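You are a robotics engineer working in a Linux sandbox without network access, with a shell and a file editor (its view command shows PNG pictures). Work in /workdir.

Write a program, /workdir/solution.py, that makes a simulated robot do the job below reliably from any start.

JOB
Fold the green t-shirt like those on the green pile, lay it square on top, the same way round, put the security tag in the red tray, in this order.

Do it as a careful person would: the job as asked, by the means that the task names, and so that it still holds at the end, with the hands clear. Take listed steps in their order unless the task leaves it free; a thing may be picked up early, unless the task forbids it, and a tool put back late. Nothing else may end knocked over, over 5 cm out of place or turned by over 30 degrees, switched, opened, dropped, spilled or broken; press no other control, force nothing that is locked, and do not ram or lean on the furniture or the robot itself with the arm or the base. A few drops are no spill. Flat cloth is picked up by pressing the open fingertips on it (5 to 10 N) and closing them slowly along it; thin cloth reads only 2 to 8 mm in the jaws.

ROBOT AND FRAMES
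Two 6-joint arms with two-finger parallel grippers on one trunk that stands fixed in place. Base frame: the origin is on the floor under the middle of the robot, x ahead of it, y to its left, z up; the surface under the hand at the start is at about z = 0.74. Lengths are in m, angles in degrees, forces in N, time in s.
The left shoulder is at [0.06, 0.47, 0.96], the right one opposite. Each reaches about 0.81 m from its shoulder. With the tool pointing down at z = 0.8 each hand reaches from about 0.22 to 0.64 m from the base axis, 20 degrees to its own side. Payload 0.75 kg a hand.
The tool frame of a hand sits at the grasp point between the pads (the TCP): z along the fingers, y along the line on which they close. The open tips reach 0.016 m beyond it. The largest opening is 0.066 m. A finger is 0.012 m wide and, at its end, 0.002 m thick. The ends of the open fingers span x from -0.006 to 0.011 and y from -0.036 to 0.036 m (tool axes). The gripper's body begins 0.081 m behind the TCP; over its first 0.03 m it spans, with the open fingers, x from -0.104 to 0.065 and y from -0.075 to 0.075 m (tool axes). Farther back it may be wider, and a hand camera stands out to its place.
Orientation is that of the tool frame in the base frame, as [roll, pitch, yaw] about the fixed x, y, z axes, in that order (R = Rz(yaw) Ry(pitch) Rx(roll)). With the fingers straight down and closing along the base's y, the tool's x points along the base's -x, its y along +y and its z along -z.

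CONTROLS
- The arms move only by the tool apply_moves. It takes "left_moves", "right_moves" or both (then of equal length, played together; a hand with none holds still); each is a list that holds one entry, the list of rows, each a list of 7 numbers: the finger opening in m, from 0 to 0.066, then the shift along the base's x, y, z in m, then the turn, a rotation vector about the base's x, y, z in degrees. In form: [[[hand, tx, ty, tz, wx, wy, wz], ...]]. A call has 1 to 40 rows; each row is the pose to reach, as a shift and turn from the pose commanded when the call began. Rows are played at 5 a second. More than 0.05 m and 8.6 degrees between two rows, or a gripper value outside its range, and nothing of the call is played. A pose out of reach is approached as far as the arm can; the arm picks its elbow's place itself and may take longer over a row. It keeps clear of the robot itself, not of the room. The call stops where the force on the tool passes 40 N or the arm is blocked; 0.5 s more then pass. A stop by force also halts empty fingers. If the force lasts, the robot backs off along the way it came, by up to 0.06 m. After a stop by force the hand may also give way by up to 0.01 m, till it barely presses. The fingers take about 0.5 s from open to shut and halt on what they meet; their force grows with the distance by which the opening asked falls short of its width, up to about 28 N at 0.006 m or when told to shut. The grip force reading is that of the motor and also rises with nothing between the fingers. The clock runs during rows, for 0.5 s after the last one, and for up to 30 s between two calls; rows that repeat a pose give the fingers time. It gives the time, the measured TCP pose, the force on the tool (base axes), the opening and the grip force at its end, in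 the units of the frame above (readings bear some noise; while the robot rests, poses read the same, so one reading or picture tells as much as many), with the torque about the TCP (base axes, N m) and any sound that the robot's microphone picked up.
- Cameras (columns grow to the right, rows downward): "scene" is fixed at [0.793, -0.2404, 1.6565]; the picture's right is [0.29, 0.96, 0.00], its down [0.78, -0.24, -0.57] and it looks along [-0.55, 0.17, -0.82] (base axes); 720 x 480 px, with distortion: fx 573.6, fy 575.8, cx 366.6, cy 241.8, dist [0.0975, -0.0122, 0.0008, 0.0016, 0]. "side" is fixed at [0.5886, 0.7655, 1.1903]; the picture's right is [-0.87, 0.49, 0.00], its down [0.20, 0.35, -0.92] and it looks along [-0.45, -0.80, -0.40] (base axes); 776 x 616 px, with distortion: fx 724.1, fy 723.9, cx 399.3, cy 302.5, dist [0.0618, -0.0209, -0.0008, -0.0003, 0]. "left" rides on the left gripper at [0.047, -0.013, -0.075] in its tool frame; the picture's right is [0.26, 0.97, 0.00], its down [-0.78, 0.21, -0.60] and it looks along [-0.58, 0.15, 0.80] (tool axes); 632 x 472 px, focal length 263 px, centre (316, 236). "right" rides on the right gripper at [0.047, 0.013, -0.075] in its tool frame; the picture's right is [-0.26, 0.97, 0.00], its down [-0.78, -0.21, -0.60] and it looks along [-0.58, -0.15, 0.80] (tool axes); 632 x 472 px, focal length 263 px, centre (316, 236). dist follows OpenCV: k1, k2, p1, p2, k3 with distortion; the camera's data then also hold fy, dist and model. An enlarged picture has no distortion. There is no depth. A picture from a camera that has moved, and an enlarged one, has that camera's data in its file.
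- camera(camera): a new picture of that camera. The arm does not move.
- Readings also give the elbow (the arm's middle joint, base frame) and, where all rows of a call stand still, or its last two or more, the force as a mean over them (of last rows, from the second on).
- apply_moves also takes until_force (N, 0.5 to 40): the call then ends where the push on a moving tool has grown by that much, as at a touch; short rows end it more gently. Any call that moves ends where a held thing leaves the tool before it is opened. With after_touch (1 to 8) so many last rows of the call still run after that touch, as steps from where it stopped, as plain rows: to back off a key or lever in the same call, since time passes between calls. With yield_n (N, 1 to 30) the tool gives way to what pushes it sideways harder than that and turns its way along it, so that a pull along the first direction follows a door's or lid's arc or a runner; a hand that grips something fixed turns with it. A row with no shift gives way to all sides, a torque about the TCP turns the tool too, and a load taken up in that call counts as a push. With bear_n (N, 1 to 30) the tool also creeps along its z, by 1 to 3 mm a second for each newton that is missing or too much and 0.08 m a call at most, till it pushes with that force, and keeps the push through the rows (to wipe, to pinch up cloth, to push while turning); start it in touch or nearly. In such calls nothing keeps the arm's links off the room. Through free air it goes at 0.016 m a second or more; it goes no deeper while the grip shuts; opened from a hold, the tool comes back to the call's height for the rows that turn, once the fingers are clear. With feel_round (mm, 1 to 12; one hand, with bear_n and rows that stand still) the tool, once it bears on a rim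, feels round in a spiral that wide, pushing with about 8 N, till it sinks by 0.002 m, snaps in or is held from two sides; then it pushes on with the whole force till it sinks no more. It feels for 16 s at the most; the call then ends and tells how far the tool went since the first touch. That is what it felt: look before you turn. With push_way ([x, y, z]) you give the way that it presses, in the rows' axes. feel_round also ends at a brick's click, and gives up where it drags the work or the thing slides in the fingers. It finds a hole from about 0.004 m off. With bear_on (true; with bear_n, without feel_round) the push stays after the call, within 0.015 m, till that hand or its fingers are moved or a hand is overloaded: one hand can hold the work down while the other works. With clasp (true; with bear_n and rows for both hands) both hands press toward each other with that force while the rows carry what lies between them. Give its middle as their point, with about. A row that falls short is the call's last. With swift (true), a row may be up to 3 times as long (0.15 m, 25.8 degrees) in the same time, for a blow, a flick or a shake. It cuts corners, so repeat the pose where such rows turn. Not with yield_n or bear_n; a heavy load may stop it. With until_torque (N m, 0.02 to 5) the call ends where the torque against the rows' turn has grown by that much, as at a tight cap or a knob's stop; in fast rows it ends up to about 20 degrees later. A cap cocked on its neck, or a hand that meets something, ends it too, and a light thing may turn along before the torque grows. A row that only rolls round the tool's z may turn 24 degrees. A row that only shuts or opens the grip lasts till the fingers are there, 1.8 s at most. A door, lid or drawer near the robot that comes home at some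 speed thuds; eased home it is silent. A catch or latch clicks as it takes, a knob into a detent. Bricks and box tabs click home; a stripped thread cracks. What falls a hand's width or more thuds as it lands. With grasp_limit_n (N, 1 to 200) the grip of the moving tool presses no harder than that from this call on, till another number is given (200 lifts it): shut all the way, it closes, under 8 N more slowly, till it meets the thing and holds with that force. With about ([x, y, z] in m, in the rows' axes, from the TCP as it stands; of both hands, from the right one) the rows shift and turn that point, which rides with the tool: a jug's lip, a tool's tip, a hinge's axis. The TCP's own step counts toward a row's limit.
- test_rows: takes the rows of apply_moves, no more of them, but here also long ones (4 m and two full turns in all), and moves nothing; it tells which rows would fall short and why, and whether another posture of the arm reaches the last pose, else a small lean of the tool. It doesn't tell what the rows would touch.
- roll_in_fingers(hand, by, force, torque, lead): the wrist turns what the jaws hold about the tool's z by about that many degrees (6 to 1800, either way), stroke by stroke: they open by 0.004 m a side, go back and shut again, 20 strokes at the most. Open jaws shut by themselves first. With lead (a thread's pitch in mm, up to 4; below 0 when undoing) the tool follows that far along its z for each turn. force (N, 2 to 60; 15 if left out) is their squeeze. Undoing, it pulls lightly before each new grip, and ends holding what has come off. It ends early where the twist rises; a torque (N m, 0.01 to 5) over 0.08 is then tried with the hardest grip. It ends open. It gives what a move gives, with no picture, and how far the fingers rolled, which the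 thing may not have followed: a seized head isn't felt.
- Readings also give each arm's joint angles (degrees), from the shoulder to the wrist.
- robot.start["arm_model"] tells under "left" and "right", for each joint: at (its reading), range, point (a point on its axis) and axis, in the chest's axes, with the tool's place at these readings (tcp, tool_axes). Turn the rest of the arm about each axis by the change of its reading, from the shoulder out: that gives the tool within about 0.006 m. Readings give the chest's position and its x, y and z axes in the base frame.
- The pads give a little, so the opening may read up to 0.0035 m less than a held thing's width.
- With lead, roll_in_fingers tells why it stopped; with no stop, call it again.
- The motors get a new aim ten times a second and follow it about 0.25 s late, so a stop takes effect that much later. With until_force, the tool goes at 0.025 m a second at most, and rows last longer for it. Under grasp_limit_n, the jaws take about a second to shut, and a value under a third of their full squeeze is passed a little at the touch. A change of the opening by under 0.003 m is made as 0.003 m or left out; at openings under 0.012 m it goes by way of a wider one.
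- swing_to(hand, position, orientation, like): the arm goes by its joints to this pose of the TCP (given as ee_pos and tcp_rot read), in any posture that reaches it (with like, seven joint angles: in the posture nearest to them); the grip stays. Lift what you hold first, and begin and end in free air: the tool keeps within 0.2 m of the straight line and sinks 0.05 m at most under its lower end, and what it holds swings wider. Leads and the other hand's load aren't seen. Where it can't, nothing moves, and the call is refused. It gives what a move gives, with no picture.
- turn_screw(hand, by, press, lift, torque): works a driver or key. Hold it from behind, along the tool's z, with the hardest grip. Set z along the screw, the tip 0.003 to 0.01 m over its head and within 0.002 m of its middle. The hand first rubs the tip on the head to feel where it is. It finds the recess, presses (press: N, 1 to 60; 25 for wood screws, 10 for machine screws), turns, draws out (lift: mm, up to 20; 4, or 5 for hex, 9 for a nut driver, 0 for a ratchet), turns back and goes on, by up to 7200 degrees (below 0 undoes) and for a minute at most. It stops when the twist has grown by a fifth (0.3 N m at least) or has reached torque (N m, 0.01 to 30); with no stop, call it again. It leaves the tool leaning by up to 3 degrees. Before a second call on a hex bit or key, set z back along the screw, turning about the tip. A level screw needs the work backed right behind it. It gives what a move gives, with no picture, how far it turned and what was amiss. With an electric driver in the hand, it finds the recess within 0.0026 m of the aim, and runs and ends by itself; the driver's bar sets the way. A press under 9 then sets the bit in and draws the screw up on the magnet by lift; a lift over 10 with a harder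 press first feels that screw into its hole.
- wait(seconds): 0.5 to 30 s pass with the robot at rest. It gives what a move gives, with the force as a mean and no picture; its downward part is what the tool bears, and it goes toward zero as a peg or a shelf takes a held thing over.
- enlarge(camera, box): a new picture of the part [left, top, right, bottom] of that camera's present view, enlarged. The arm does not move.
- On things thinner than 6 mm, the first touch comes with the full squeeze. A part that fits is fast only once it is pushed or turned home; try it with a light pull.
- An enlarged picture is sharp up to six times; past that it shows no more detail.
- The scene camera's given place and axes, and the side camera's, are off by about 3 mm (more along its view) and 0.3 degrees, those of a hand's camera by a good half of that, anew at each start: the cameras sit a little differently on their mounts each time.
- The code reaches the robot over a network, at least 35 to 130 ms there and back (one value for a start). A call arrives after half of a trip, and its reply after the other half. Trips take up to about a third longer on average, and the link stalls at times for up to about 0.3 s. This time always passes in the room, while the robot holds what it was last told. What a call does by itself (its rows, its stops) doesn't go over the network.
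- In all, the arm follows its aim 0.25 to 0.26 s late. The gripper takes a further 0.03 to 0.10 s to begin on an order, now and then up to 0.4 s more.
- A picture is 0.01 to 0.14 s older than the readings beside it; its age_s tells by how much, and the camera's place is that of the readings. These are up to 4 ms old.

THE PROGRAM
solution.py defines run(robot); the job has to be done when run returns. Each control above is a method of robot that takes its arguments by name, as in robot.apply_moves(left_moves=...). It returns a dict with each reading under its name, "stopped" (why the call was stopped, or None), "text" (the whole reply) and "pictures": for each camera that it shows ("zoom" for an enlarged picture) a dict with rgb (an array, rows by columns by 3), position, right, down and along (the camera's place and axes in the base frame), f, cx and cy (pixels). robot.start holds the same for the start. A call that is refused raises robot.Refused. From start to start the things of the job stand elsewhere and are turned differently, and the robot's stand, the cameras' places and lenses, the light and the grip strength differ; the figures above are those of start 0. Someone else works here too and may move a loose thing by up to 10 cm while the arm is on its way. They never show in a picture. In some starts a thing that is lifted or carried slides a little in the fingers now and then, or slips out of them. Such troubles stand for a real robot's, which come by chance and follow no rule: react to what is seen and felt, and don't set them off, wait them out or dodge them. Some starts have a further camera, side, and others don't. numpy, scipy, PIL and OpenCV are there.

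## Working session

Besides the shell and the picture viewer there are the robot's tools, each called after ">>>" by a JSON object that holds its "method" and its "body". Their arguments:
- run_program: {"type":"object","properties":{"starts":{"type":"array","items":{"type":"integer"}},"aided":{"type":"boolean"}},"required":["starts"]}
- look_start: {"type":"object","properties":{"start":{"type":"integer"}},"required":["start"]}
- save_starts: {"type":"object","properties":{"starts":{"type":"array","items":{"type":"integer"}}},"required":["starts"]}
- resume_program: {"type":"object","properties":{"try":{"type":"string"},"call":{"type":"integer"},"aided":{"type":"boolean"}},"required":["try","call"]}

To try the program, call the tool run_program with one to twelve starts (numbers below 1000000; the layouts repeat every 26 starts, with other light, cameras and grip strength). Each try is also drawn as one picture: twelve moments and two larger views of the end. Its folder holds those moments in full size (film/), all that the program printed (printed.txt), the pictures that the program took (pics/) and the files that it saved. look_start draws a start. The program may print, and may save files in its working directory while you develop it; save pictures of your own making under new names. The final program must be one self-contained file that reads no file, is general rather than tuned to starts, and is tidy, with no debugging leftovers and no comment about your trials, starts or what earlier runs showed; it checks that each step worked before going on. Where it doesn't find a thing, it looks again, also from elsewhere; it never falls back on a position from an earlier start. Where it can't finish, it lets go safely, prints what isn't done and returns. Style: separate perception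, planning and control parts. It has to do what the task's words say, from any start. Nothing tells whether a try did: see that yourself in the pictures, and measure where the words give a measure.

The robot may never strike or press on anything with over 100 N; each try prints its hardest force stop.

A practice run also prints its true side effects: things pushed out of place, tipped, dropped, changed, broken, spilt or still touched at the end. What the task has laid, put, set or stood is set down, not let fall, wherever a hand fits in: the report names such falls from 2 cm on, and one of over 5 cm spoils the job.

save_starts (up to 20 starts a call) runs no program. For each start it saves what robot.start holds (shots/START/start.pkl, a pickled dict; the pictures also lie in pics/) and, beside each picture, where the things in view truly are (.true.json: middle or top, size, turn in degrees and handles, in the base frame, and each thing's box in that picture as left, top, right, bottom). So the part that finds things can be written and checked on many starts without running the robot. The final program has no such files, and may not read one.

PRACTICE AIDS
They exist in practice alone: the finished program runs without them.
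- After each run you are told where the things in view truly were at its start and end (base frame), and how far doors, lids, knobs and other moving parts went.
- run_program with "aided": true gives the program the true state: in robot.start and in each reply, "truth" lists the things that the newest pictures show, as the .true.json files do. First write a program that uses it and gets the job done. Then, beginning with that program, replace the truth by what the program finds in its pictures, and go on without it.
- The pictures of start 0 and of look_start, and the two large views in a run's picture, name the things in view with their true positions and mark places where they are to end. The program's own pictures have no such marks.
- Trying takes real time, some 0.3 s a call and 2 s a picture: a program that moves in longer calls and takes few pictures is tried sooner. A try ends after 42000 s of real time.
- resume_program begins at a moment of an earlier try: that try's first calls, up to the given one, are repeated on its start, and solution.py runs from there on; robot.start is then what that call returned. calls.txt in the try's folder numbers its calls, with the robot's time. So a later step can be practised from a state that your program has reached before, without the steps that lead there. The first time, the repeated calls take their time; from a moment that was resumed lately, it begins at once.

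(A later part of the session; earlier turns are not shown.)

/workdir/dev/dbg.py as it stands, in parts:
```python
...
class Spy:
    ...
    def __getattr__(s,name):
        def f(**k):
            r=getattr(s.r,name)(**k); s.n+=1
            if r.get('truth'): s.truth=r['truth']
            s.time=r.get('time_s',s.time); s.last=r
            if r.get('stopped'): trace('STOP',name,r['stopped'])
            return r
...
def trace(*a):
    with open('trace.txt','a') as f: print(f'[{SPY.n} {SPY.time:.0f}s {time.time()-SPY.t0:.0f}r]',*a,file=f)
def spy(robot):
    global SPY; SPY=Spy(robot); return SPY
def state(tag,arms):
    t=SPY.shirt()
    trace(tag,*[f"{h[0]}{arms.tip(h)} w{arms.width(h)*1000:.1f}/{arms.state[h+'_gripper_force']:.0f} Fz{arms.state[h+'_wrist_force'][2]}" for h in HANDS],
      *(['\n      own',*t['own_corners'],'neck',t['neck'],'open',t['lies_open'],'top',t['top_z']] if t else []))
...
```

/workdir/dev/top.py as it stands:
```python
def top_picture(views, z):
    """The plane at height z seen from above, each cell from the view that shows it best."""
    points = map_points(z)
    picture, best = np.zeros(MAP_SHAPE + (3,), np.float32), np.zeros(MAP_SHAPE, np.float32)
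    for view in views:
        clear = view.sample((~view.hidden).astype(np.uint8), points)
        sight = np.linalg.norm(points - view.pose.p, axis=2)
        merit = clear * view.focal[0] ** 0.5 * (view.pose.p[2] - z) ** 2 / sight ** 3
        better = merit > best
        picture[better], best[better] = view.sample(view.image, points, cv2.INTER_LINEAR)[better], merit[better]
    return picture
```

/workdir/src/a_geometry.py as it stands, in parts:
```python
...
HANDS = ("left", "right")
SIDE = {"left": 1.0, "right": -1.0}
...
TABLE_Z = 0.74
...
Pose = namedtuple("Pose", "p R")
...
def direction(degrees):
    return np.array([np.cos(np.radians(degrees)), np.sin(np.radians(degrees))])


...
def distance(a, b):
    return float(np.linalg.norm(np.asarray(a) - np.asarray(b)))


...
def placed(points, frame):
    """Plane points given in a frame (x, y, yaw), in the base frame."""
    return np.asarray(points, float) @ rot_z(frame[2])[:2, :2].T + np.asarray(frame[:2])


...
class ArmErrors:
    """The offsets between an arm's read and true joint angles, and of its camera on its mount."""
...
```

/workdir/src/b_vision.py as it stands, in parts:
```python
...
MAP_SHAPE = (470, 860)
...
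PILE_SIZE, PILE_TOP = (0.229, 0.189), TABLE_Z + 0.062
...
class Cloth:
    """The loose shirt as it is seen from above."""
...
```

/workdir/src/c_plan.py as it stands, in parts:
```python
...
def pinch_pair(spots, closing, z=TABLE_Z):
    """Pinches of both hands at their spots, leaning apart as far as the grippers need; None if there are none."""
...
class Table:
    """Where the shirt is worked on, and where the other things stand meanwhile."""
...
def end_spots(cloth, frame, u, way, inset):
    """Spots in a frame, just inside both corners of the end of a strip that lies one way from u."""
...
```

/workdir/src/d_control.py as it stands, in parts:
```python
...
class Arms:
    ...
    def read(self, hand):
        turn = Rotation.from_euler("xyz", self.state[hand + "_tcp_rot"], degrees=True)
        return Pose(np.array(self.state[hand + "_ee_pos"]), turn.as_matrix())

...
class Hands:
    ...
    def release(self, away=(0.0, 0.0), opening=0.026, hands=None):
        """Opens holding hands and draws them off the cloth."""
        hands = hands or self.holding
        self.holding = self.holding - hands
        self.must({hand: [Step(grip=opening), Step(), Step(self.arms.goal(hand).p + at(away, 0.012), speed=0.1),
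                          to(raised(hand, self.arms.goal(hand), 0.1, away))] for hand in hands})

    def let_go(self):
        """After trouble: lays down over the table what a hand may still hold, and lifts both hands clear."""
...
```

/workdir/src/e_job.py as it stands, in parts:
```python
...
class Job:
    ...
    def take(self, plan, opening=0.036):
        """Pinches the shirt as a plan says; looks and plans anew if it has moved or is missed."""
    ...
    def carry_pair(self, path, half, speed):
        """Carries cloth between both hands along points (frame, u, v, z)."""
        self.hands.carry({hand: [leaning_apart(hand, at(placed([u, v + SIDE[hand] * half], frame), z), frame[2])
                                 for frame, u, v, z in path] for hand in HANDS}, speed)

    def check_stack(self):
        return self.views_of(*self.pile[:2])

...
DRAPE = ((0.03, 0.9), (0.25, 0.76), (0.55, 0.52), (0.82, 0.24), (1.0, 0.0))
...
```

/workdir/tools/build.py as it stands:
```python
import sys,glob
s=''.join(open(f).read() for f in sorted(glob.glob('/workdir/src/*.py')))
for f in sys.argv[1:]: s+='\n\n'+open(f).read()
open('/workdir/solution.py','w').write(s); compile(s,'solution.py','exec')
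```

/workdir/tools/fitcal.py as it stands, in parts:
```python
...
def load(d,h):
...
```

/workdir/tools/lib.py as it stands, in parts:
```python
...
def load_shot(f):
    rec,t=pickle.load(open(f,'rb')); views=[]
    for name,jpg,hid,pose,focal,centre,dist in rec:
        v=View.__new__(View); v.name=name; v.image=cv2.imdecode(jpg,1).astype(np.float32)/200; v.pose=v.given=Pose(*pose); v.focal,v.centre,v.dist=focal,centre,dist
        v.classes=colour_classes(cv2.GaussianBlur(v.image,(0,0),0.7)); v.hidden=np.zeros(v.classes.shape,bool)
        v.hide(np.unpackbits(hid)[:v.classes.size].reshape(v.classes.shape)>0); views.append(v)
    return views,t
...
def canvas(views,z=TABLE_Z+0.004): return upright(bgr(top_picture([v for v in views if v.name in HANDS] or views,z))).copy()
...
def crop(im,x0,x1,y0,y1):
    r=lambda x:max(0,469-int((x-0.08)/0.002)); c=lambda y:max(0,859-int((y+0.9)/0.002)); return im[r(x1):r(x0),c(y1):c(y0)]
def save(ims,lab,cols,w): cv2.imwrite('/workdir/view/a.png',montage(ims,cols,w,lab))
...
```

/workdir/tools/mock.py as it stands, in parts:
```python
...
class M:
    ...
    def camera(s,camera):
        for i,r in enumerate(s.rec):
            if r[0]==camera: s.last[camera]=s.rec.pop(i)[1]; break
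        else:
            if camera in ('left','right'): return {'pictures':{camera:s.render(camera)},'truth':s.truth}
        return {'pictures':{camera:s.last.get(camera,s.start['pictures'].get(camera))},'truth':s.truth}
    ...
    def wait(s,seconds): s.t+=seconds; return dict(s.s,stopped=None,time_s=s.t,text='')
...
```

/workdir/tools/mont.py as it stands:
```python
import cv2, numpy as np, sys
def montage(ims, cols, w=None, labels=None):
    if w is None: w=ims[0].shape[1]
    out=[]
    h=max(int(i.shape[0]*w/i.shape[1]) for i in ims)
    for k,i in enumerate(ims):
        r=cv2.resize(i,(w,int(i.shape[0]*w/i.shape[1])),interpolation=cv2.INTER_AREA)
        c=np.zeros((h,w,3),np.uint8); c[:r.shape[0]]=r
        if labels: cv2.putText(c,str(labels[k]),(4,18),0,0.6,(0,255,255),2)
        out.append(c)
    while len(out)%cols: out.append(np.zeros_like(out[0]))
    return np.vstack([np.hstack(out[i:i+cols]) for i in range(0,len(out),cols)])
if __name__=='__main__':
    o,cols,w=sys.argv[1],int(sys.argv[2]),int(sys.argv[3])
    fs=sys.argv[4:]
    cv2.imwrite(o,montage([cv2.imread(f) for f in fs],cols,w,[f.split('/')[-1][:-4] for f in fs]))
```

View /workdir/view/a.png

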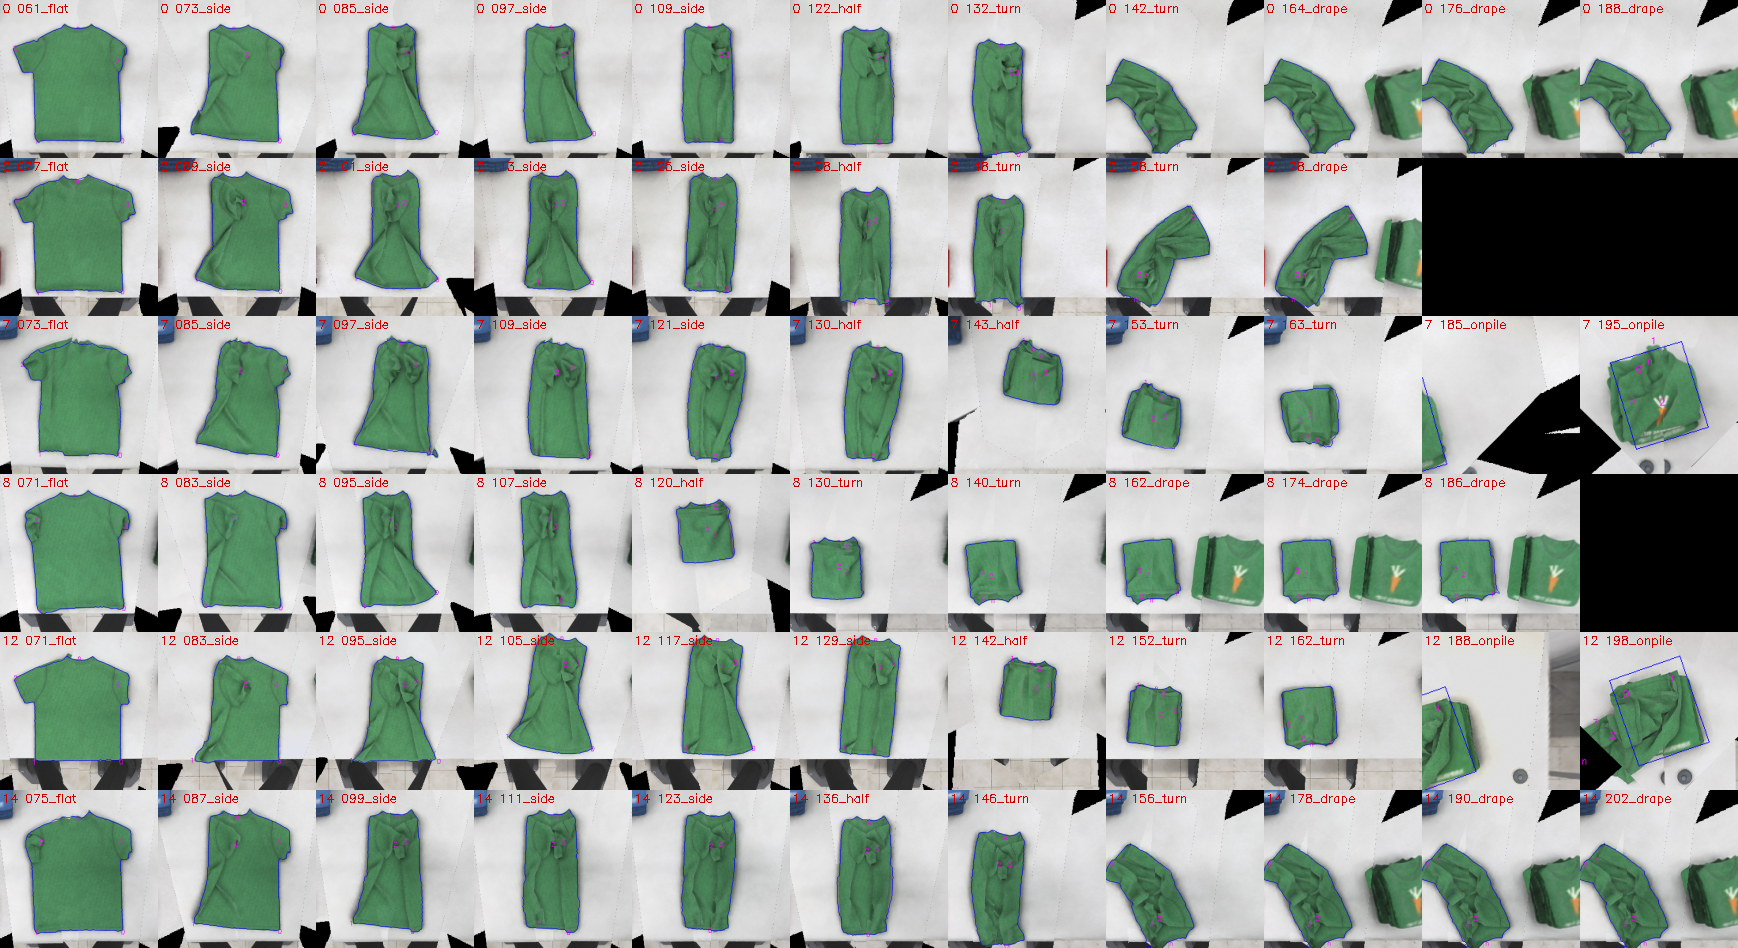

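```bash
cd /workdir; for s in 0 2 7 8 12 14 16 18 22 23 25; do echo "--$s"; awk '/== half/{p=1} p' runs/013_start$s/trace.txt | grep -E "pinch|carried|STOP|MOVED|box" | cut -c1-175 | sed -E 's/ [0-9]+s [0-9]+r//' | head -12; done
```

```text
--0
[112] pinch left [0.267 0.092 0.74 ] -90 20 right [ 0.265 -0.045  0.74 ] 90 20
[114] pinched True l[0.268 0.093 0.747] w8.3/4 Fz10.0 r[ 0.267 -0.044  0.749] w3.6/18 Fz9.3 
[115] carried l[0.26  0.092 0.748] w3.0/23 Fz2.5 r[ 0.267 -0.044  0.749] w3.6/18 Fz9.2 
[122] box [0.463 0.023 0.151] [0.422 0.194]
[132] box [0.421 0.118 3.151] [0.412 0.191]
[142] box [ 0.393  0.144 41.3  ] [0.365 0.205]
[155] pinch left [0.235 0.083 0.74 ] -49 25 right [ 0.314 -0.019  0.74 ] 131 25
[158] pinched False l[0.231 0.09  0.88 ] w44.2/0 Fz-3.9 r[ 0.308 -0.02   0.847] w44.6/0 Fz-5.8 
[167] pinch left [0.235 0.083 0.74 ] -49 25 right [ 0.314 -0.019  0.74 ] 131 25
[170] pinched False l[0.234 0.087 0.875] w43.6/0 Fz-5.0 r[ 0.308 -0.024  0.849] w44.2/0 Fz-5.4 
[179] pinch left [0.235 0.083 0.74 ] -49 25 right [ 0.314 -0.019  0.74 ] 131 25
[182] pinched False l[0.232 0.086 0.872] w43.6/0 Fz-5.3 r[ 0.308 -0.025  0.842] w44.6/0 Fz-5.5 
--2
[128] pinch left [0.303 0.063 0.74 ] -93 25 right [ 0.297 -0.06   0.74 ] 87 25
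[130] pinched True l[0.305 0.061 0.749] w2.7/24 Fz8.6 r[ 0.299 -0.058  0.753] w3.9/22 Fz11.3 
[131] carried l[0.253 0.068 0.746] w2.7/24 Fz-1.2 r[ 0.263 -0.056  0.753] w3.9/20 Fz6.5 
[138] box [ 0.457  0.003 -0.373] [0.413 0.186]
[148] box [ 0.444  0.095 -2.373] [0.388 0.179]
[158] box [  0.415   0.067 -42.8  ] [0.393 0.202]
[169] pinch left [0.358 0.219 0.74 ] 47 25 right [0.26  0.144 0.74 ] 47 25
[172] pinched False l[0.353 0.246 0.931] w43.7/0 Fz-2.9 r[0.277 0.103 0.919] w44.4/0 Fz-9.0 
[179] STOP apply_moves stopped in row 18 (left hand): the arm was blocked (arm near the other arm); the commanded pose is now the measured one
--7
[124] MOVED?
[133] pinch left [0.276 0.079 0.74 ] -98 30 right [ 0.27  -0.033  0.74 ] 82 30
[135] pinched True l[0.278 0.079 0.75 ] w3.6/26 Fz9.4 r[ 0.272 -0.03   0.751] w2.7/21 Fz10.4 
[136] carried l[0.642 0.031 0.761] w3.3/25 Fz4.7 r[ 0.628 -0.076  0.76 ] w2.4/21 Fz5.8 
[143] box [  0.57   -0.013 -11.845] [0.211 0.216]
[153] box [  0.413   0.127 -13.845] [0.213 0.211]
[163] box [0.409 0.137 0.1  ] [0.21 0.21]
[174] pinch left [0.33  0.201 0.74 ] -90 20 right [0.324 0.054 0.74 ] 90 20
[176] pinched True l[0.333 0.199 0.751] w3.9/22 Fz9.6 r[0.33  0.058 0.75 ] w4.2/30 Fz8.2 
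[177] carried l[ 0.26  -0.165  1.005] w3.9/21 Fz-3.9 r[ 0.305 -0.307  1.009] w3.9/30 Fz0.7 
[180] carried l[ 0.455 -0.116  0.818] w3.9/22 Fz4.4 r[ 0.493 -0.257  0.816] w4.2/30 Fz7.4 
[208] carried l[0.338 0.397 1.055] w65.7/0 Fz-5.2 r[ 0.351 -0.002  0.777] w44.4/12 Fz2.9 
--8
[110] pinch left [0.303 0.109 0.74 ] -87 15 right [ 0.299 -0.05   0.74 ] 93 15
[112] pinched True l[0.302 0.108 0.749] w3.0/33 Fz8.7 r[ 0.302 -0.049  0.747] w2.7/22 Fz8.7 
[113] carried l[0.636 0.121 0.758] w3.0/34 Fz4.2 r[ 0.641 -0.036  0.757] w2.4/21 Fz3.5 
[120] box [0.567 0.036 7.653] [0.216 0.196]
[130] box [ 0.432  0.135 -0.347] [0.22  0.182]
[140] box [0.422 0.139 5.8  ] [0.221 0.182]
[153] pinch left [0.315 0.197 0.74 ] -84 25 right [0.341 0.066 0.74 ] 96 25
[156] pinched False l[0.307 0.201 0.839] w44.4/0 Fz-5.2 r[0.339 0.063 0.823] w44.1/0 Fz-5.2 
[165] pinch left [0.315 0.197 0.74 ] -84 25 right [0.341 0.066 0.74 ] 96 25
[168] pinched False l[0.308 0.201 0.835] w44.4/0 Fz-5.7 r[0.336 0.058 0.823] w43.8/0 Fz-4.5 
[177] pinch left [0.315 0.197 0.74 ] -84 25 right [0.341 0.066 0.74 ] 96 25
[180] pinched False l[0.307 0.199 0.834] w44.4/0 Fz-4.9 r[0.337 0.06  0.821] w44.1/0 Fz-4.7 
--12
[132] pinch left [0.347 0.103 0.74 ] -95 20 right [ 0.332 -0.04   0.74 ] 85 20
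[134] pinched True l[0.348 0.104 0.745] w3.3/20 Fz8.4 r[ 0.33  -0.037  0.747] w3.3/22 Fz8.7 
[135] carried l[0.646 0.074 0.755] w3.0/20 Fz4.0 r[ 0.631 -0.068  0.758] w3.3/22 Fz3.3 
[142] box [ 0.567  0.01  -7.387] [0.214 0.196]
[152] box [ 0.471  0.125 -4.387] [0.215 0.193]
[162] box [0.469 0.137 4.1  ] [0.214 0.195]
[175] pinch left [0.375 0.204 0.74 ] -86 20 right [0.382 0.056 0.74 ] 94 20
[177] pinched True l[0.377 0.204 0.749] w3.6/21 Fz8.7 r[0.384 0.059 0.748] w3.0/7 Fz8.0 
[178] carried l[ 0.332 -0.116  1.014] w3.6/22 Fz-6.3 r[ 0.387 -0.253  1.016] w2.6/6 Fz0.3 
[181] carried l[ 0.516 -0.046  0.809] w3.6/22 Fz0.7 r[ 0.566 -0.19   0.811] w3.0/8 Fz1.1 
[205] STOP apply_moves stopped in row 2 (right hand): the held thing left the tool; the commanded pose is now the measured one
--14
[126] pinch left [0.285 0.103 0.74 ] -94 25 right [ 0.275 -0.022  0.74 ] 86 25
[128] pinched True l[0.287 0.103 0.749] w1.2/23 Fz8.3 r[ 0.276 -0.021  0.752] w2.7/23 Fz8.0 
[129] carried l[0.267 0.106 0.749] w1.2/23 Fz2.4 r[ 0.268 -0.022  0.752] w2.7/23 Fz6.2 
[136] box [ 0.464  0.027 -3.763] [0.426 0.2  ]
[146] box [ 0.419  0.123 -1.763] [0.412 0.188]
[156] box [ 0.396  0.143 31.3  ] [0.384 0.206]
[169] pinch left [0.206 0.111 0.74 ] -59 15 right [ 0.286 -0.01   0.74 ] 121 25
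[172] pinched False l[0.203 0.118 0.92 ] w43.5/0 Fz-5.4 r[ 0.28  -0.013  0.883] w43.5/0 Fz-5.5 
[181] pinch left [0.206 0.111 0.74 ] -59 15 right [ 0.286 -0.01   0.74 ] 121 25
[184] pinched False l[0.202 0.116 0.922] w44.4/0 Fz-4.3 r[ 0.284 -0.013  0.883] w43.8/0 Fz-4.8 
[193] pinch left [0.206 0.111 0.74 ] -59 15 right [ 0.286 -0.01   0.74 ] 121 25
[196] pinched False l[0.204 0.111 0.922] w43.5/0 Fz-4.8 r[ 0.283 -0.013  0.886] w43.8/0 Fz-4.1 
--16
[116] pinch left [0.29  0.115 0.74 ] -89 20 right [ 0.292 -0.042  0.74 ] 91 20
[118] pinched True l[0.292 0.113 0.751] w2.2/33 Fz9.0 r[ 0.292 -0.039  0.745] w2.9/33 Fz10.3 
[119] carried l[0.258 0.113 0.752] w2.2/32 Fz4.4 r[ 0.262 -0.041  0.747] w2.9/33 Fz1.6 
[126] box [0.457 0.033 0.108] [0.426 0.21 ]
[136] box [0.417 0.117 0.108] [0.414 0.202]
[146] box [  0.395   0.125 -42.5  ] [0.395 0.208]
[155] STOP apply_moves stopped in row 13 (left hand): the arm was blocked (arm near the other arm); the commanded pose is now the measured one
--18
[120] pinch left [0.255 0.069 0.74 ] -91 25 right [ 0.254 -0.048  0.74 ] 89 25
[122] pinched True l[0.25  0.067 0.747] w1.9/8 Fz11.2 r[ 0.256 -0.048  0.751] w8.0/4 Fz7.5 
[123] carried l[0.253 0.068 0.748] w1.9/8 Fz-0.5 r[ 0.256 -0.047  0.751] w8.0/4 Fz5.9 
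[130] box [0.451 0.007 1.389] [0.42  0.197]
[140] box [ 0.413  0.122 -3.611] [0.417 0.187]
[150] box [  0.385   0.136 -37.9  ] [0.205 0.356]
[161] pinch left [0.409 0.289 0.74 ] 52 5 right [0.227 0.07  0.74 ] 52 5
[164] pinched False l[0.401 0.293 0.852] w44.5/0 Fz-3.9 r[0.228 0.064 0.853] w43.8/0 Fz-4.7 
[173] pinch left [0.409 0.289 0.74 ] 52 5 right [0.227 0.07  0.74 ] 52 5
[176] pinched False l[0.404 0.292 0.856] w43.8/0 Fz-4.7 r[0.223 0.067 0.856] w44.5/0 Fz-3.9 
[185] pinch left [0.409 0.289 0.74 ] 52 5 right [0.227 0.07  0.74 ] 52 5
[188] pinched False l[0.403 0.289 0.831] w44.2/0 Fz-5.4 r[0.227 0.064 0.83 ] w44.5/0 Fz-4.1 
--22
[128] pinch left [0.277 0.081 0.74 ] -95 20 right [ 0.273 -0.061  0.74 ] 85 20
[130] pinched True l[0.278 0.081 0.746] w2.0/18 Fz8.6 r[ 0.275 -0.061  0.747] w3.1/33 Fz10.4 
[131] carried l[0.649 0.049 0.756] w1.9/17 Fz3.3 r[ 0.635 -0.092  0.758] w2.7/34 Fz3.3 
[138] box [ 0.564 -0.021 -7.304] [0.215 0.219]
[148] box [  0.409   0.128 -10.304] [0.221 0.216]
[158] box [ 0.393  0.133 11.2  ] [0.219 0.219]
[171] pinch left [0.3   0.191 0.74 ] -79 15 right [0.312 0.029 0.74 ] 101 15
[174] pinched False l[0.292 0.194 0.831] w44.2/0 Fz-5.5 r[0.307 0.024 0.823] w44.2/0 Fz-5.5 
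[183] pinch left [0.3   0.191 0.74 ] -79 15 right [0.312 0.029 0.74 ] 101 15
[186] pinched False l[0.295 0.195 0.83 ] w43.9/0 Fz-5.5 r[0.308 0.024 0.818] w44.4/0 Fz-4.7 
[195] pinch left [0.3   0.191 0.74 ] -79 15 right [0.312 0.029 0.74 ] 101 15
[197] pinched True l[0.301 0.192 0.744] w2.6/7 Fz10.2 r[0.313 0.03  0.748] w1.5/34 Fz7.9 
--23
[128] pinch left [0.27  0.074 0.74 ] -96 20 right [ 0.236 -0.059  0.74 ] 84 20
[131] pinched False l[0.264 0.08  0.831] w35.9/0 Fz-5.5 r[ 0.231 -0.064  0.836] w35.9/0 Fz-5.7 
[140] pinch left [0.27  0.074 0.74 ] -96 20 right [ 0.236 -0.059  0.74 ] 84 20
[143] pinched False l[0.264 0.078 0.832] w36.3/0 Fz-5.6 r[ 0.231 -0.065  0.836] w35.9/0 Fz-5.4 
[152] pinch left [0.27  0.074 0.74 ] -96 20 right [ 0.236 -0.059  0.74 ] 84 20
[155] pinched False l[0.264 0.08  0.83 ] w36.1/0 Fz-5.8 r[ 0.231 -0.065  0.837] w35.9/0 Fz-4.8 
--25
[120] MOVED?
[129] pinch left [0.279 0.078 0.74 ] -85 30 right [ 0.287 -0.036  0.74 ] 95 30
[132] pinched False l[0.272 0.083 0.831] w35.6/0 Fz-6.2 r[ 0.281 -0.039  0.829] w36.0/0 Fz-4.8 
[141] pinch left [0.279 0.078 0.74 ] -85 30 right [ 0.287 -0.036  0.74 ] 95 30
[143] pinched True l[0.281 0.074 0.75 ] w2.8/33 Fz9.4 r[ 0.289 -0.036  0.749] w2.4/33 Fz9.1 
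[144] carried l[0.267 0.077 0.749] w2.8/34 Fz1.8 r[ 0.266 -0.04   0.749] w2.2/33 Fz2.7 
[151] box [0.447 0.027 6.886] [0.421 0.194]
[161] box [0.415 0.127 0.886] [0.408 0.186]
[171] box [ 0.377  0.122 30.   ] [0.195 0.372]
[182] pinch left [0.232 0.221 0.74 ] -60 5 right [ 0.385 -0.055  0.74 ] 120 5
[185] pinched False l[0.228 0.228 0.863] w43.6/0 Fz-4.4 r[ 0.38  -0.057  0.839] w43.6/0 Fz-4.4 
[194] pinch left [0.232 0.221 0.74 ] -60 5 right [ 0.385 -0.055  0.74 ] 120 5
```

```bash
cd /workdir && sed -n '112,118p' runs/013_start0/calls.txt | cut -c1-420; echo; sed -n '128,133p' runs/013_start2/calls.txt | cut -c1-420; grep -E "^\[11[2-9]" runs/013_start0/trace.txt | cut -c1-200; echo; tail -12 runs/013_start21/trace.txt | cut -c1-260; tail -8 runs/013_start21/calls.txt | cut -c1-300
```

```text
112 168.5 s camera
113 169.9 s apply_moves
114 176.9 s apply_moves
115 178.2 s apply_moves
116 180.8 s apply_moves
117 182.8 s apply_moves
118 182.9 s camera

128 228.1 s camera
129 229.5 s apply_moves
130 231.9 s apply_moves
131 233.0 s apply_moves
132 235.7 s apply_moves
133 237.7 s apply_moves
[112 168s 819r] pinch left [0.267 0.092 0.74 ] -90 20 right [ 0.265 -0.045  0.74 ] 90 20
[114 177s 905r] pinched True l[0.268 0.093 0.747] w8.3/4 Fz10.0 r[ 0.267 -0.044  0.749] w3.6/18 Fz9.3 
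[115 178s 922r] carried l[0.26  0.092 0.748] w3.0/23 Fz2.5 r[ 0.267 -0.044  0.749] w3.6/18 Fz9.2 

[23 16s 65r] variant 21 0.03 0.12 0.0
[23 16s 65r] == tray
[29 34s 76r] found tray [ 0.344  0.285 16.161]
[29 34s 76r]   true [('securi', [0.343, -0.251, 0.751], -153.0), ('red tr', [0.335, 0.282, 0.755], -74.0), ('folded', [0.557, -0.39, 0.792], -115.0), ('folded', [0.555, -0.394, 0.771], -114.0), ('folded', [0.563, -0.39, 0.75], -117.0)]
[31 41s 80r] grasped l[0.329 0.33  0.757] w3.4/15 Fz4.0 r[ 0.332 -0.4    1.066] w66.0/0 Fz2.6 
      own [0.561, -0.012, 0.742] [0.465, -0.001, 0.741] [0.541, 0.103, 0.741] [0.536, 0.058, 0.777] neck [0.524, 0.063, 0.769] open 0.22 top 0.819
[33 44s 84r] == tag
[35 46s 86r] found tag [ 0.353 -0.248  7.483]
[35 46s 86r]   true [('securi', [0.343, -0.251, 0.751], -153.0), ('folded', [0.557, -0.39, 0.792], -115.0), ('folded', [0.555, -0.394, 0.771], -114.0), ('folded', [0.563, -0.39, 0.75], -117.0), ('red tr', [0.332, 0.392, 0.755], -90.0)]
[37 50s 88r] grasped l[0.333 0.4   1.055] w66.0/0 Fz-4.0 r[ 0.354 -0.245  0.745] w44.5/14 Fz2.7 
      own [0.561, -0.012, 0.742] [0.465, -0.001, 0.741] [0.541, 0.103, 0.741] [0.536, 0.058, 0.777] neck [0.524, 0.063, 0.769] open 0.22 top 0.819
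[38 53s 91r] STOP apply_moves stopped in row 7 (right hand): the held thing left the tool; the commanded pose is now the measured one
32 42.3 s apply_moves
33 43.9 s apply_moves
34 46.2 s apply_moves
35 46.3 s camera
36 48.2 s apply_moves
37 49.9 s apply_moves
38 53.1 s apply_moves
39 55.0 s apply_moves
```

```bash
cd /workdir && for s in 7 12 22; do echo "-- $s"; awk '/== drape/{p=1} p' runs/013_start$s/trace.txt | grep -vE "^ +own|  true|  shirt|seen" | sed -E 's/ [0-9]+s [0-9]+r//' | cut -c1-170; done; ls runs/013_start7/pics | tail -32 | tr '\n' ' '
```

```text
-- 7
[171] == drape
[174] pinch left [0.33  0.201 0.74 ] -90 20 right [0.324 0.054 0.74 ] 90 20
[176] pinched True l[0.333 0.199 0.751] w3.9/22 Fz9.6 r[0.33  0.058 0.75 ] w4.2/30 Fz8.2 
[177] carried l[ 0.26  -0.165  1.005] w3.9/21 Fz-3.9 r[ 0.305 -0.307  1.009] w3.9/30 Fz0.7 
[180] carried l[ 0.455 -0.116  0.818] w3.9/22 Fz4.4 r[ 0.493 -0.257  0.816] w4.2/30 Fz7.4 
[185] stackat [ 0.404 -0.206 16.   ]
[185] onpile l[ 0.473 -0.107  0.89 ] w29.7/0 Fz-0.6 r[ 0.346 -0.137  1.083] w66.0/0 Fz-5.0 
[187] slide [ 0.404 -0.206 16.   ] [ 0.501 -0.479] 0.8140000000000001 1.0
[191] slid l[0.334 0.398 1.067] w65.7/0 Fz-2.3 r[ 0.494 -0.479  0.894] w66.0/0 Fz-4.9 
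[195] stackat [ 0.496 -0.465 17.   ]
[195] onpile l[0.334 0.398 1.067] w65.7/0 Fz-1.7 r[ 0.438 -0.399  1.085] w66.0/0 Fz-4.6 
[197] == tray
[199] found tray [0.333 0.392 0.136]
[201] grasped l[0.332 0.438 0.757] w3.6/12 Fz2.7 r[ 0.333 -0.401  1.064] w66.0/0 Fz3.1 
[203] == tag
[205] found tag [ 0.291 -0.447 -0.792]
[207] grasped l[0.338 0.398 1.055] w65.7/0 Fz-4.4 r[ 0.29  -0.45   0.744] w44.4/11 Fz3.6 
[208] carried l[0.338 0.397 1.055] w65.7/0 Fz-5.2 r[ 0.351 -0.002  0.777] w44.4/12 Fz2.9 
[211] set l[0.338 0.397 1.055] w65.7/0 Fz-4.6 r[ 0.345 -0.007  0.782] w59.4/0 Fz-5.6 
[215] found tray [0.394 0.286 7.877]
[215] == tag
[217] found tag [0.352 0.002 1.992]
-- 12
[172] == drape
[175] pinch left [0.375 0.204 0.74 ] -86 20 right [0.382 0.056 0.74 ] 94 20
[177] pinched True l[0.377 0.204 0.749] w3.6/21 Fz8.7 r[0.384 0.059 0.748] w3.0/7 Fz8.0 
[178] carried l[ 0.332 -0.116  1.014] w3.6/22 Fz-6.3 r[ 0.387 -0.253  1.016] w2.6/6 Fz0.3 
[181] carried l[ 0.516 -0.046  0.809] w3.6/22 Fz0.7 r[ 0.566 -0.19   0.811] w3.0/8 Fz1.1 
[188] stackat [ 0.473 -0.145 20.   ]
[188] onpile l[0.474 0.047 1.117] w65.7/0 Fz2.8 r[ 0.477 -0.336  1.111] w66.0/0 Fz5.7 
[190] slide [ 0.473 -0.145 20.   ] [ 0.556 -0.35 ] 0.8140000000000001 -1.0
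[194] slid l[0.328 0.399 1.071] w65.7/0 Fz2.4 r[ 0.552 -0.349  0.887] w66.0/0 Fz-5.8 
[198] stackat [ 0.55  -0.336 19.   ]
[198] onpile l[0.328 0.399 1.071] w65.7/0 Fz2.6 r[ 0.49  -0.269  1.086] w66.0/0 Fz-7.9 
[200] == tag
[202] found tag [ 0.365 -0.386 -2.102]
[204] grasped l[0.329 0.401 1.071] w65.7/0 Fz4.5 r[ 0.368 -0.386  0.751] w33.7/13 Fz11.1 
[205] STOP apply_moves stopped in row 2 (right hand): the held thing left the tool; the commanded pose is now the measured one
-- 22
[168] == drape
[171] pinch left [0.3   0.191 0.74 ] -79 15 right [0.312 0.029 0.74 ] 101 15
[174] pinched False l[0.292 0.194 0.831] w44.2/0 Fz-5.5 r[0.307 0.024 0.823] w44.2/0 Fz-5.5 
[183] pinch left [0.3   0.191 0.74 ] -79 15 right [0.312 0.029 0.74 ] 101 15
[186] pinched False l[0.295 0.195 0.83 ] w43.9/0 Fz-5.5 r[0.308 0.024 0.818] w44.4/0 Fz-4.7 
[195] pinch left [0.3   0.191 0.74 ] -79 15 right [0.312 0.029 0.74 ] 101 15
[197] pinched True l[0.301 0.192 0.744] w2.6/7 Fz10.2 r[0.313 0.03  0.748] w1.5/34 Fz7.9 
[198] carried l[ 0.256 -0.061  1.017] w2.4/6 Fz-3.7 r[ 0.268 -0.216  1.024] w1.4/33 Fz0.8 
[201] carried l[ 0.47  -0.049  0.809] w2.6/6 Fz1.9 r[ 0.472 -0.212  0.813] w1.4/32 Fz3.8 
[208] stackat [ 0.4   -0.135  3.   ]
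[208] onpile l[0.406 0.053 1.104] w66.0/0 Fz8.2 r[ 0.403 -0.325  1.113] w66.0/0 Fz3.9 
[210] slide [ 0.4   -0.135  3.   ] [ 0.59  -0.401] 0.8140000000000001 -9.0
[214] slid l[0.332 0.397 1.066] w66.0/0 Fz2.5 r[ 0.587 -0.399  0.882] w66.0/0 Fz-4.7 
[218] stackat [ 0.581 -0.389 -6.   ]
[218] onpile l[0.332 0.397 1.066] w66.0/0 Fz1.2 r[ 0.522 -0.321  1.088] w66.0/0 Fz-7.7 
[220] == tray
[222] found tray [ 0.334  0.391 -0.017]
[224] grasped l[0.332 0.44  0.76 ] w3.6/14 Fz2.9 r[ 0.331 -0.402  1.068] w66.0/0 Fz4.4 
[226] == tag
[228] found tag [ 0.395 -0.486 -2.15 ]
[230] grasped l[0.34  0.398 1.067] w65.6/0 Fz2.1 r[ 0.397 -0.487  0.744] w44.4/13 Fz3.6 
[231] carried l[0.34  0.398 1.067] w65.6/0 Fz2.8 r[ 0.349 -0.001  0.78 ] w44.4/13 Fz2.3 
[234] set l[0.34  0.398 1.067] w65.6/0 Fz2.0 r[ 0.345 -0.008  0.783] w60.4/0 Fz-5.5 
[238] found tray [  0.488   0.248 -16.162]
[238] == tag
[240] found tag [ 0.346 -0.005 -1.753]
202_right.json 202_right.png 207_scene.json 207_scene.png 208_side.json 208_side.png 212_right.json 212_right.png 214_right.json 214_right.png 215_scene.json 215_scene.png 216_side.json 216_side.png 222_right.json 222_right.png 225_right.json 225_right.png 226_scene.json 226_scene.png 227_side.json 227_side.png 229_left.json 229_left.png 235_right.json 235_right.png 244_left.json 244_left.png 246_left.json 246_left.png 248_left.json 248_left.png 
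```

```bash
cd /workdir && cat > /tmp/v.py <<'E'
exec(open('/workdir/tools/lib.py').read())
ims=[];lab=[]
for s in (7,12,22):
    d=f'/workdir/runs/013_start{s}'
    fs=sorted(glob.glob(d+'/pics/*_scene.png'))[-3:]+sorted(glob.glob(d+'/pics/*_side.png'))[-3:-2]
    for f in fs[:2]+fs[3:]: ims.append(cv2.imread(f)); lab.append(f'{s} '+f.split('/')[-1])
    if len(fs)<4: ims.append(cv2.imread(fs[2])); lab.append('x')
    f=sorted(glob.glob(d+'/m*_turn.pkl'))[-1]; v,t=load_shot(f); c=t['centre']; ims.append(cv2.resize(crop(canvas(v,0.75),c[0]-.15,c[0]+.15,c[1]-.2,c[1]+.2),None,fx=3,fy=3,interpolation=cv2.INTER_CUBIC)); lab.append(f'{s} turn')
save(ims,lab,4,470)
E
python3 /tmp/v.py
```

```text
(no output)
```

View /workdir/view/a.png

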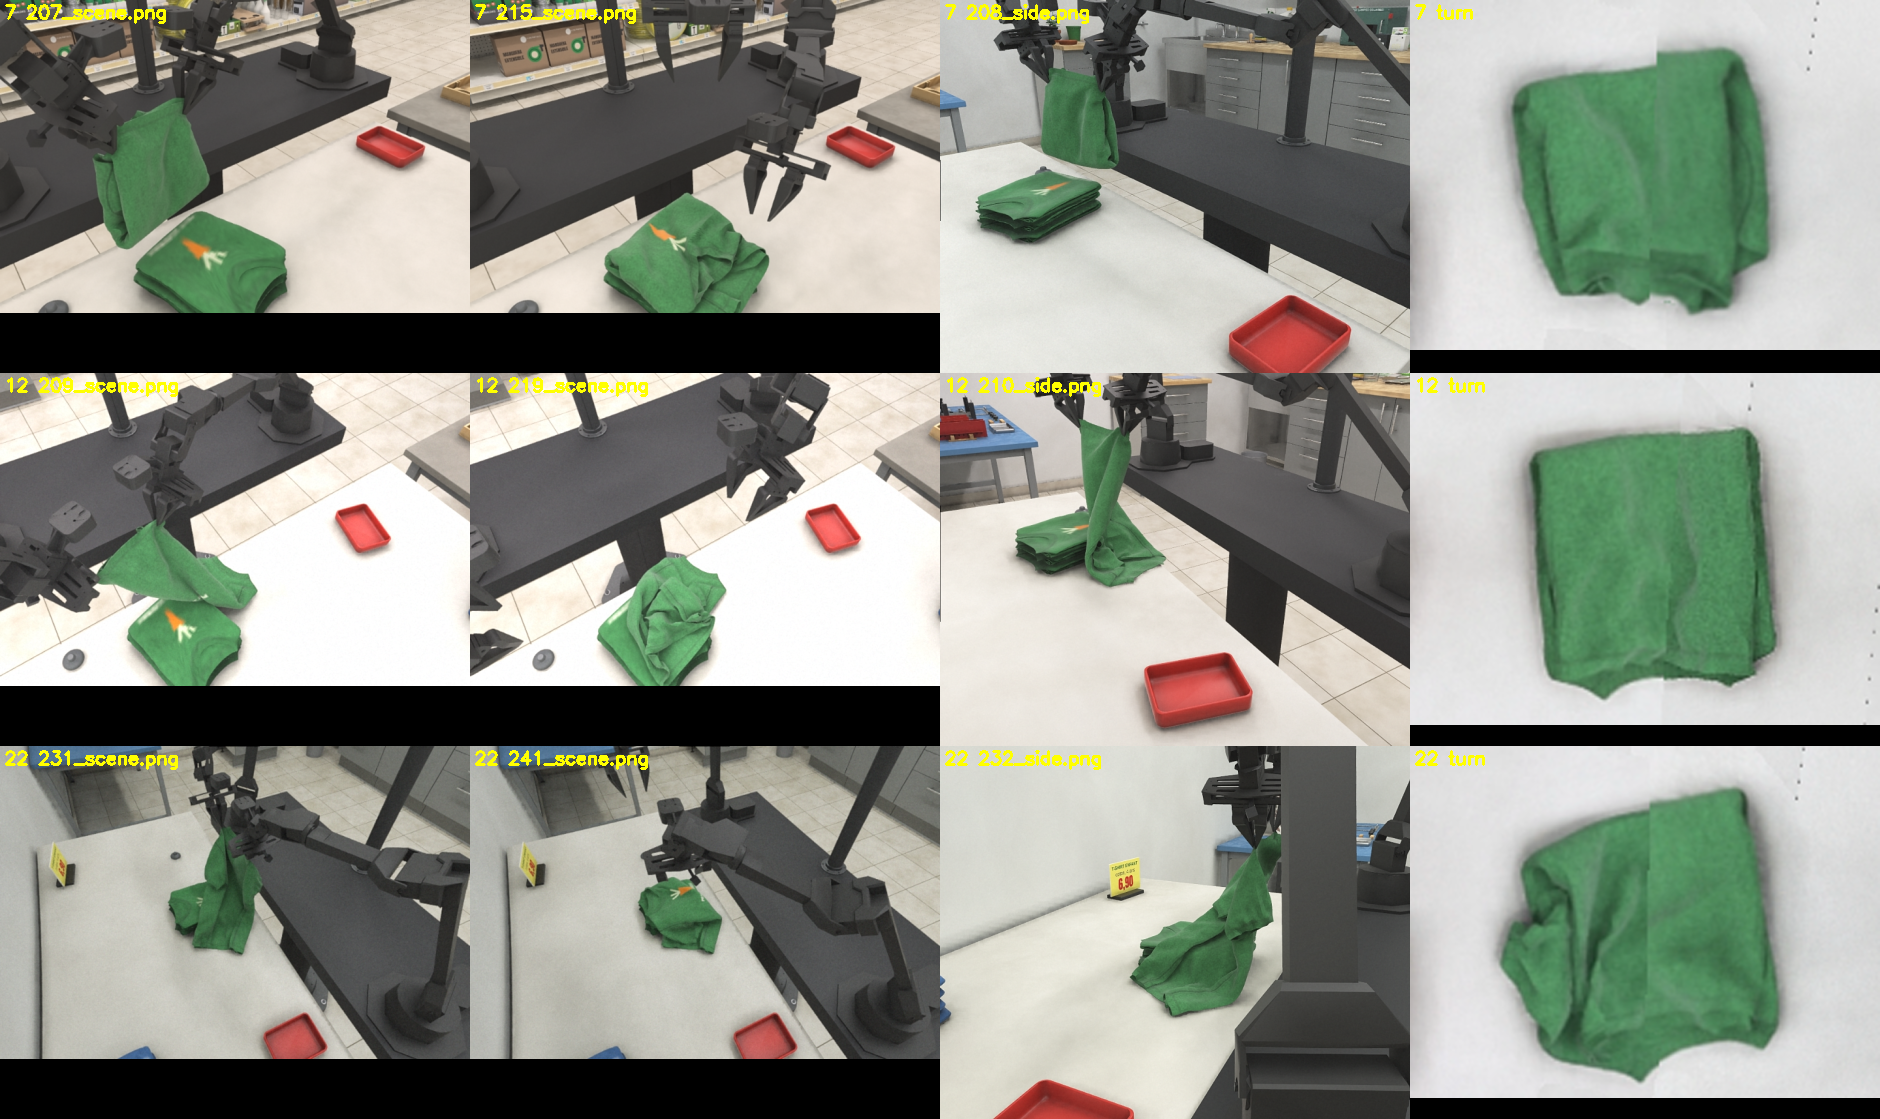

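```bash
cd /workdir && ls runs/013_start12/*.st runs/013_start8/*.st && cat > tools/res.py <<'E'
"""res.py state.st [state.st ...] -> dev/state.py (embedded job states for resume_program)"""
import sys,base64,zlib,pickle
S={f:pickle.load(open(f,'rb')) for f in sys.argv[1:]}
open('/workdir/dev/state.py','w').write('import base64,zlib\nSTATES=pickle.loads(zlib.decompress(base64.b64decode(%r)))\n'%base64.b64encode(zlib.compress(pickle.dumps(S))))
E
cat > dev/resume.py <<'E'
def revive(robot):
    robot.start=dict(robot.start); r=robot.wait(seconds=0.5)
    key=min(STATES,key=lambda k:sum(distance(STATES[k]['state'][h+'_ee_pos'],r[h+'_ee_pos']) for h in HANDS)); d=STATES[key]
    robot.start=dict(r,pictures={'scene':0})
    J=Job(robot); J.__dict__.update(d['job']); J.calibration.mounts=d['mounts']
    for h in HANDS:
        J.calibration.arms[h]=ArmErrors(h,d['arms'][h]); J.arms.aim[h]=Pose(*d['aim'][h]); J.eyes.fingers[h]=np.unpackbits(d['fingers'][h])[:472*632].reshape(472,632)>0
    J.arms.grip=d['grip']; J.hands.yaw=d['yaw']; J.table=Table(*d['edges'])
    J.cloth=Cloth(np.unpackbits(d['mask'])[:MAP_SHAPE[0]*MAP_SHAPE[1]].reshape(MAP_SHAPE)>0,False)
    trace('resumed',key,'place',J.table.spread,'pile',J.pile); return J,d['args']
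def snap(J):
    for n in ('scene','side'):
        try: J.eyes.robot.camera(camera=n)
        except Exception: pass
def run(robot):
    robot=spy(robot)
    try:
        J,args=revive(robot)
        try: experiment(J,*args)
        except Trouble as t: J.hands.let_go(); print('Not done',t)
    except Exception: trace(traceback.format_exc()); print(traceback.format_exc()[-300:])
E
python3 - <<'E'
s=open('/workdir/dev/dbg.py').read()
s=s.replace("            if r.get('stopped'): trace","            if name=='apply_moves' and not r.get('stopped') and any(w in r['text'] for w in ('short','reach','ended')): trace('NOTE',r['text'][:330].replace('\\n',' | '))\n            if r.get('stopped'): trace")
open('/workdir/dev/dbg.py','w').write(s)
E
cat > dev/x1.py <<'E'
def experiment(J,package,size):
    self=J
    spots = end_spots(self.cloth, package, 0.05, 1, 0.01)
    self.take(lambda cloth: pinch_pair({hand: placed(spots[hand], package) for hand in HANDS}, package[2]), 0.044)
    middle, half = (spots["left"] + spots["right"]) / 2, (spots["left"][1] - spots["right"][1]) / 2
    length = size[0] / 2 + middle[0]
    high = PILE_TOP + length + 0.02
    lift = [(package, middle[0] - u * length, middle[1], TABLE_Z + z * length) for u, z in ((0.04, 0.2), (0.3, 0.65), (0.6, 0.98))]
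    self.carry_pair(lift+[(package, middle[0] - 0.6 * length, middle[1], high)], half, 0.14); snap(J)
    end = -PILE_SIZE[0] / 2 + 0.02
    foot = end + length - 0.01
    self.carry_pair([(self.pile, foot, 0.0, high)], half, 0.14); snap(J)
    drape = [(self.pile, foot + u * (end - foot), 0.0, PILE_TOP + 0.012 + z * length) for u, z in DRAPE]
    self.carry_pair(drape[:2], half, 0.1); snap(J)
    self.carry_pair(drape[2:], half, 0.1); snap(J)
    self.hands.release(-0.012 * direction(self.pile[2]), 0.03)
    self.check_stack(); snap(J)
E
python3 tools/res.py runs/013_start12/s*lay_on_pile.st runs/013_start8/s*lay_on_pile.st && python3 tools/build.py dev/top.py dev/dbg.py dev/hooks.py dev/state.py dev/resume.py dev/x1.py; sed -n '169,174p' runs/013_start12/calls.txt; sed -n '148,153p' runs/013_start8/calls.txt
```

```text
runs/013_start12/s071_fold_sides.st
runs/013_start12/s129_fold_half.st
runs/013_start12/s142_turn_round.st
runs/013_start12/s172_lay_on_pile.st
runs/013_start8/s071_fold_sides.st
runs/013_start8/s107_fold_half.st
runs/013_start8/s120_turn_round.st
runs/013_start8/s150_lay_on_pile.st
169 276.7 s camera
170 278.4 s apply_moves
171 278.4 s camera
172 278.6 s camera
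173 283.0 s apply_moves
174 283.0 s camera
148 256.7 s apply_moves
149 256.8 s camera
150 256.9 s camera
151 260.9 s apply_moves
152 260.9 s camera
153 261.1 s camera
```

>>> {"method": "resume_program", "body": {"try": "013_start12", "call": 172, "aided": true}}

```text
start 12: the program ran to its end; ended at 282 s after 2 calls; force stops 0; side effects: gt pile was pushed out of place; picture: runs/014_start12/film.png
truly, at the start (base frame, m): green t-shirt middle [0.549, 0.164, 0.768], its own corners (two of the hem, then the upper outer ends) [[0.62, 0.132, 0.742], [0.524, 0.13, 0.741], [0.584, 0.244, 0.741], [0.586, 0.198, 0.776]], the middle of its top edge [0.573, 0.202, 0.769], 22% lying open; security tag middle [0.458, -0.169, 0.751], turned 29.0 degrees; red tray top [0.464, 0.42, 0.744], turned 76.0 degrees; red tray middle [0.464, 0.42, 0.755], turned -104.0 degrees; folded green t-shirt middle [0.554, -0.339, 0.792], turned -72.0 degrees; folded green t-shirt middle [0.56, -0.345, 0.771], turned -71.0 degrees; folded green t-shirt middle [0.563, -0.335, 0.75], turned -74.0 degrees
truly, at the end (base frame, m): green t-shirt middle [0.479, 0.145, 0.752], its own corners (two of the hem, then the upper outer ends) [[0.388, 0.16, 0.745], [0.373, 0.062, 0.743], [0.465, 0.165, 0.752], [0.44, 0.213, 0.749]], the middle of its top edge [0.37, 0.13, 0.745], 28% lying open; security tag middle [0.368, -0.385, 0.751], turned 5.0 degrees; red tray top [0.464, 0.42, 0.744], turned 76.0 degrees; folded green t-shirt middle [0.477, -0.151, 0.792], turned -76.0 degrees; folded green t-shirt middle [0.484, -0.155, 0.771], turned -75.0 degrees
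Not done the shirt is out of reach
```

>>> {"method": "resume_program", "body": {"try": "013_start8", "call": 150, "aided": true}}

```text
start 8: the program ran to its end; ended at 260 s after 2 calls; force stops 0; side effects: gt pile was pushed out of place; picture: runs/015_start8/film.png
truly, at the start (base frame, m): green t-shirt middle [0.489, 0.224, 0.768], its own corners (two of the hem, then the upper outer ends) [[0.527, 0.156, 0.742], [0.449, 0.212, 0.741], [0.565, 0.268, 0.741], [0.539, 0.23, 0.776]], the middle of its top edge [0.531, 0.24, 0.769], 22% lying open; security tag middle [0.478, -0.378, 0.751], turned -50.0 degrees; red tray top [0.498, 0.406, 0.744], turned 112.0 degrees; folded green t-shirt middle [0.531, -0.17, 0.792], turned -99.0 degrees; folded green t-shirt middle [0.533, -0.183, 0.771], turned -98.0 degrees; folded green t-shirt middle [0.539, -0.179, 0.75], turned -100.0 degrees; red tray middle [0.498, 0.406, 0.755], turned -68.0 degrees
truly, at the end (base frame, m): green t-shirt middle [0.428, 0.142, 0.752], its own corners (two of the hem, then the upper outer ends) [[0.327, 0.172, 0.746], [0.33, 0.049, 0.751], [0.406, 0.147, 0.745], [0.423, 0.178, 0.749]], the middle of its top edge [0.316, 0.139, 0.743], 28% lying open; security tag middle [0.436, -0.497, 0.751], turned -66.0 degrees; red tray top [0.498, 0.406, 0.744], turned 112.0 degrees; folded green t-shirt middle [0.425, -0.117, 0.792], turned -100.0 degrees; folded green t-shirt middle [0.427, -0.132, 0.771], turned -99.0 degrees
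Not done the shirt is out of reach
```

```bash
cd /workdir && cat > /tmp/r.py <<'E'
exec(open('/workdir/tools/lib.py').read())
for y in (0.14,0.1,0.06,0.02,-0.02):
    out=[]
    for x in (0.27,0.3,0.46,0.48,0.5,0.52,0.54,0.56,0.58,0.6):
        p=pinch_pair({h:np.array([x,y+0.07*SIDE[h]]) for h in HANDS},0.0)
        out.append(f'{x}:'+('-' if p is None else '/'.join(f'{q.yaw:.0f},{q.lean:.0f}' for q in p)))
    print(y,*out)
E
python3 /tmp/r.py; cat runs/014_start12/trace.txt | cut -c1-200
```

```text
0.14 0.27:-90,20/90,20 0.3:-90,20/90,20 0.46:-90,5/90,35 0.48:-90,5/80,35 0.5:-90,5/80,45 0.52:-90,5/70,45 0.54:- 0.56:- 0.58:- 0.6:-
0.1 0.27:-90,20/90,20 0.3:-90,20/90,20 0.46:-90,20/90,20 0.48:-90,10/90,30 0.5:-90,5/90,35 0.52:-90,5/80,35 0.54:-90,5/70,40 0.56:-90,5/60,40 0.58:- 0.6:-
0.06 0.27:-90,20/90,20 0.3:-90,20/90,20 0.46:-90,20/90,20 0.48:-90,20/90,20 0.5:-90,20/90,20 0.52:-90,10/90,30 0.54:-90,10/80,30 0.56:-90,10/70,35 0.58:-90,20/60,35 0.6:-
0.02 0.27:-90,20/90,20 0.3:-90,20/90,20 0.46:-90,20/90,20 0.48:-90,20/90,20 0.5:-90,20/90,20 0.52:-90,20/90,20 0.54:-90,15/90,25 0.56:-90,20/80,25 0.58:-80,25/70,30 0.6:-80,35/70,40
-0.02 0.27:-90,20/90,20 0.3:-90,20/90,20 0.46:-90,20/90,20 0.48:-90,20/90,20 0.5:-90,20/90,20 0.52:-90,20/90,20 0.54:-90,25/90,15 0.56:-80,25/90,20 0.58:-70,30/80,25 0.6:-70,40/80,35
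[1 280s 1r] resumed runs/013_start12/s172_lay_on_pile.st place [0.7   0.015 0.   ] pile [ 0.473 -0.145 20.   ]
```

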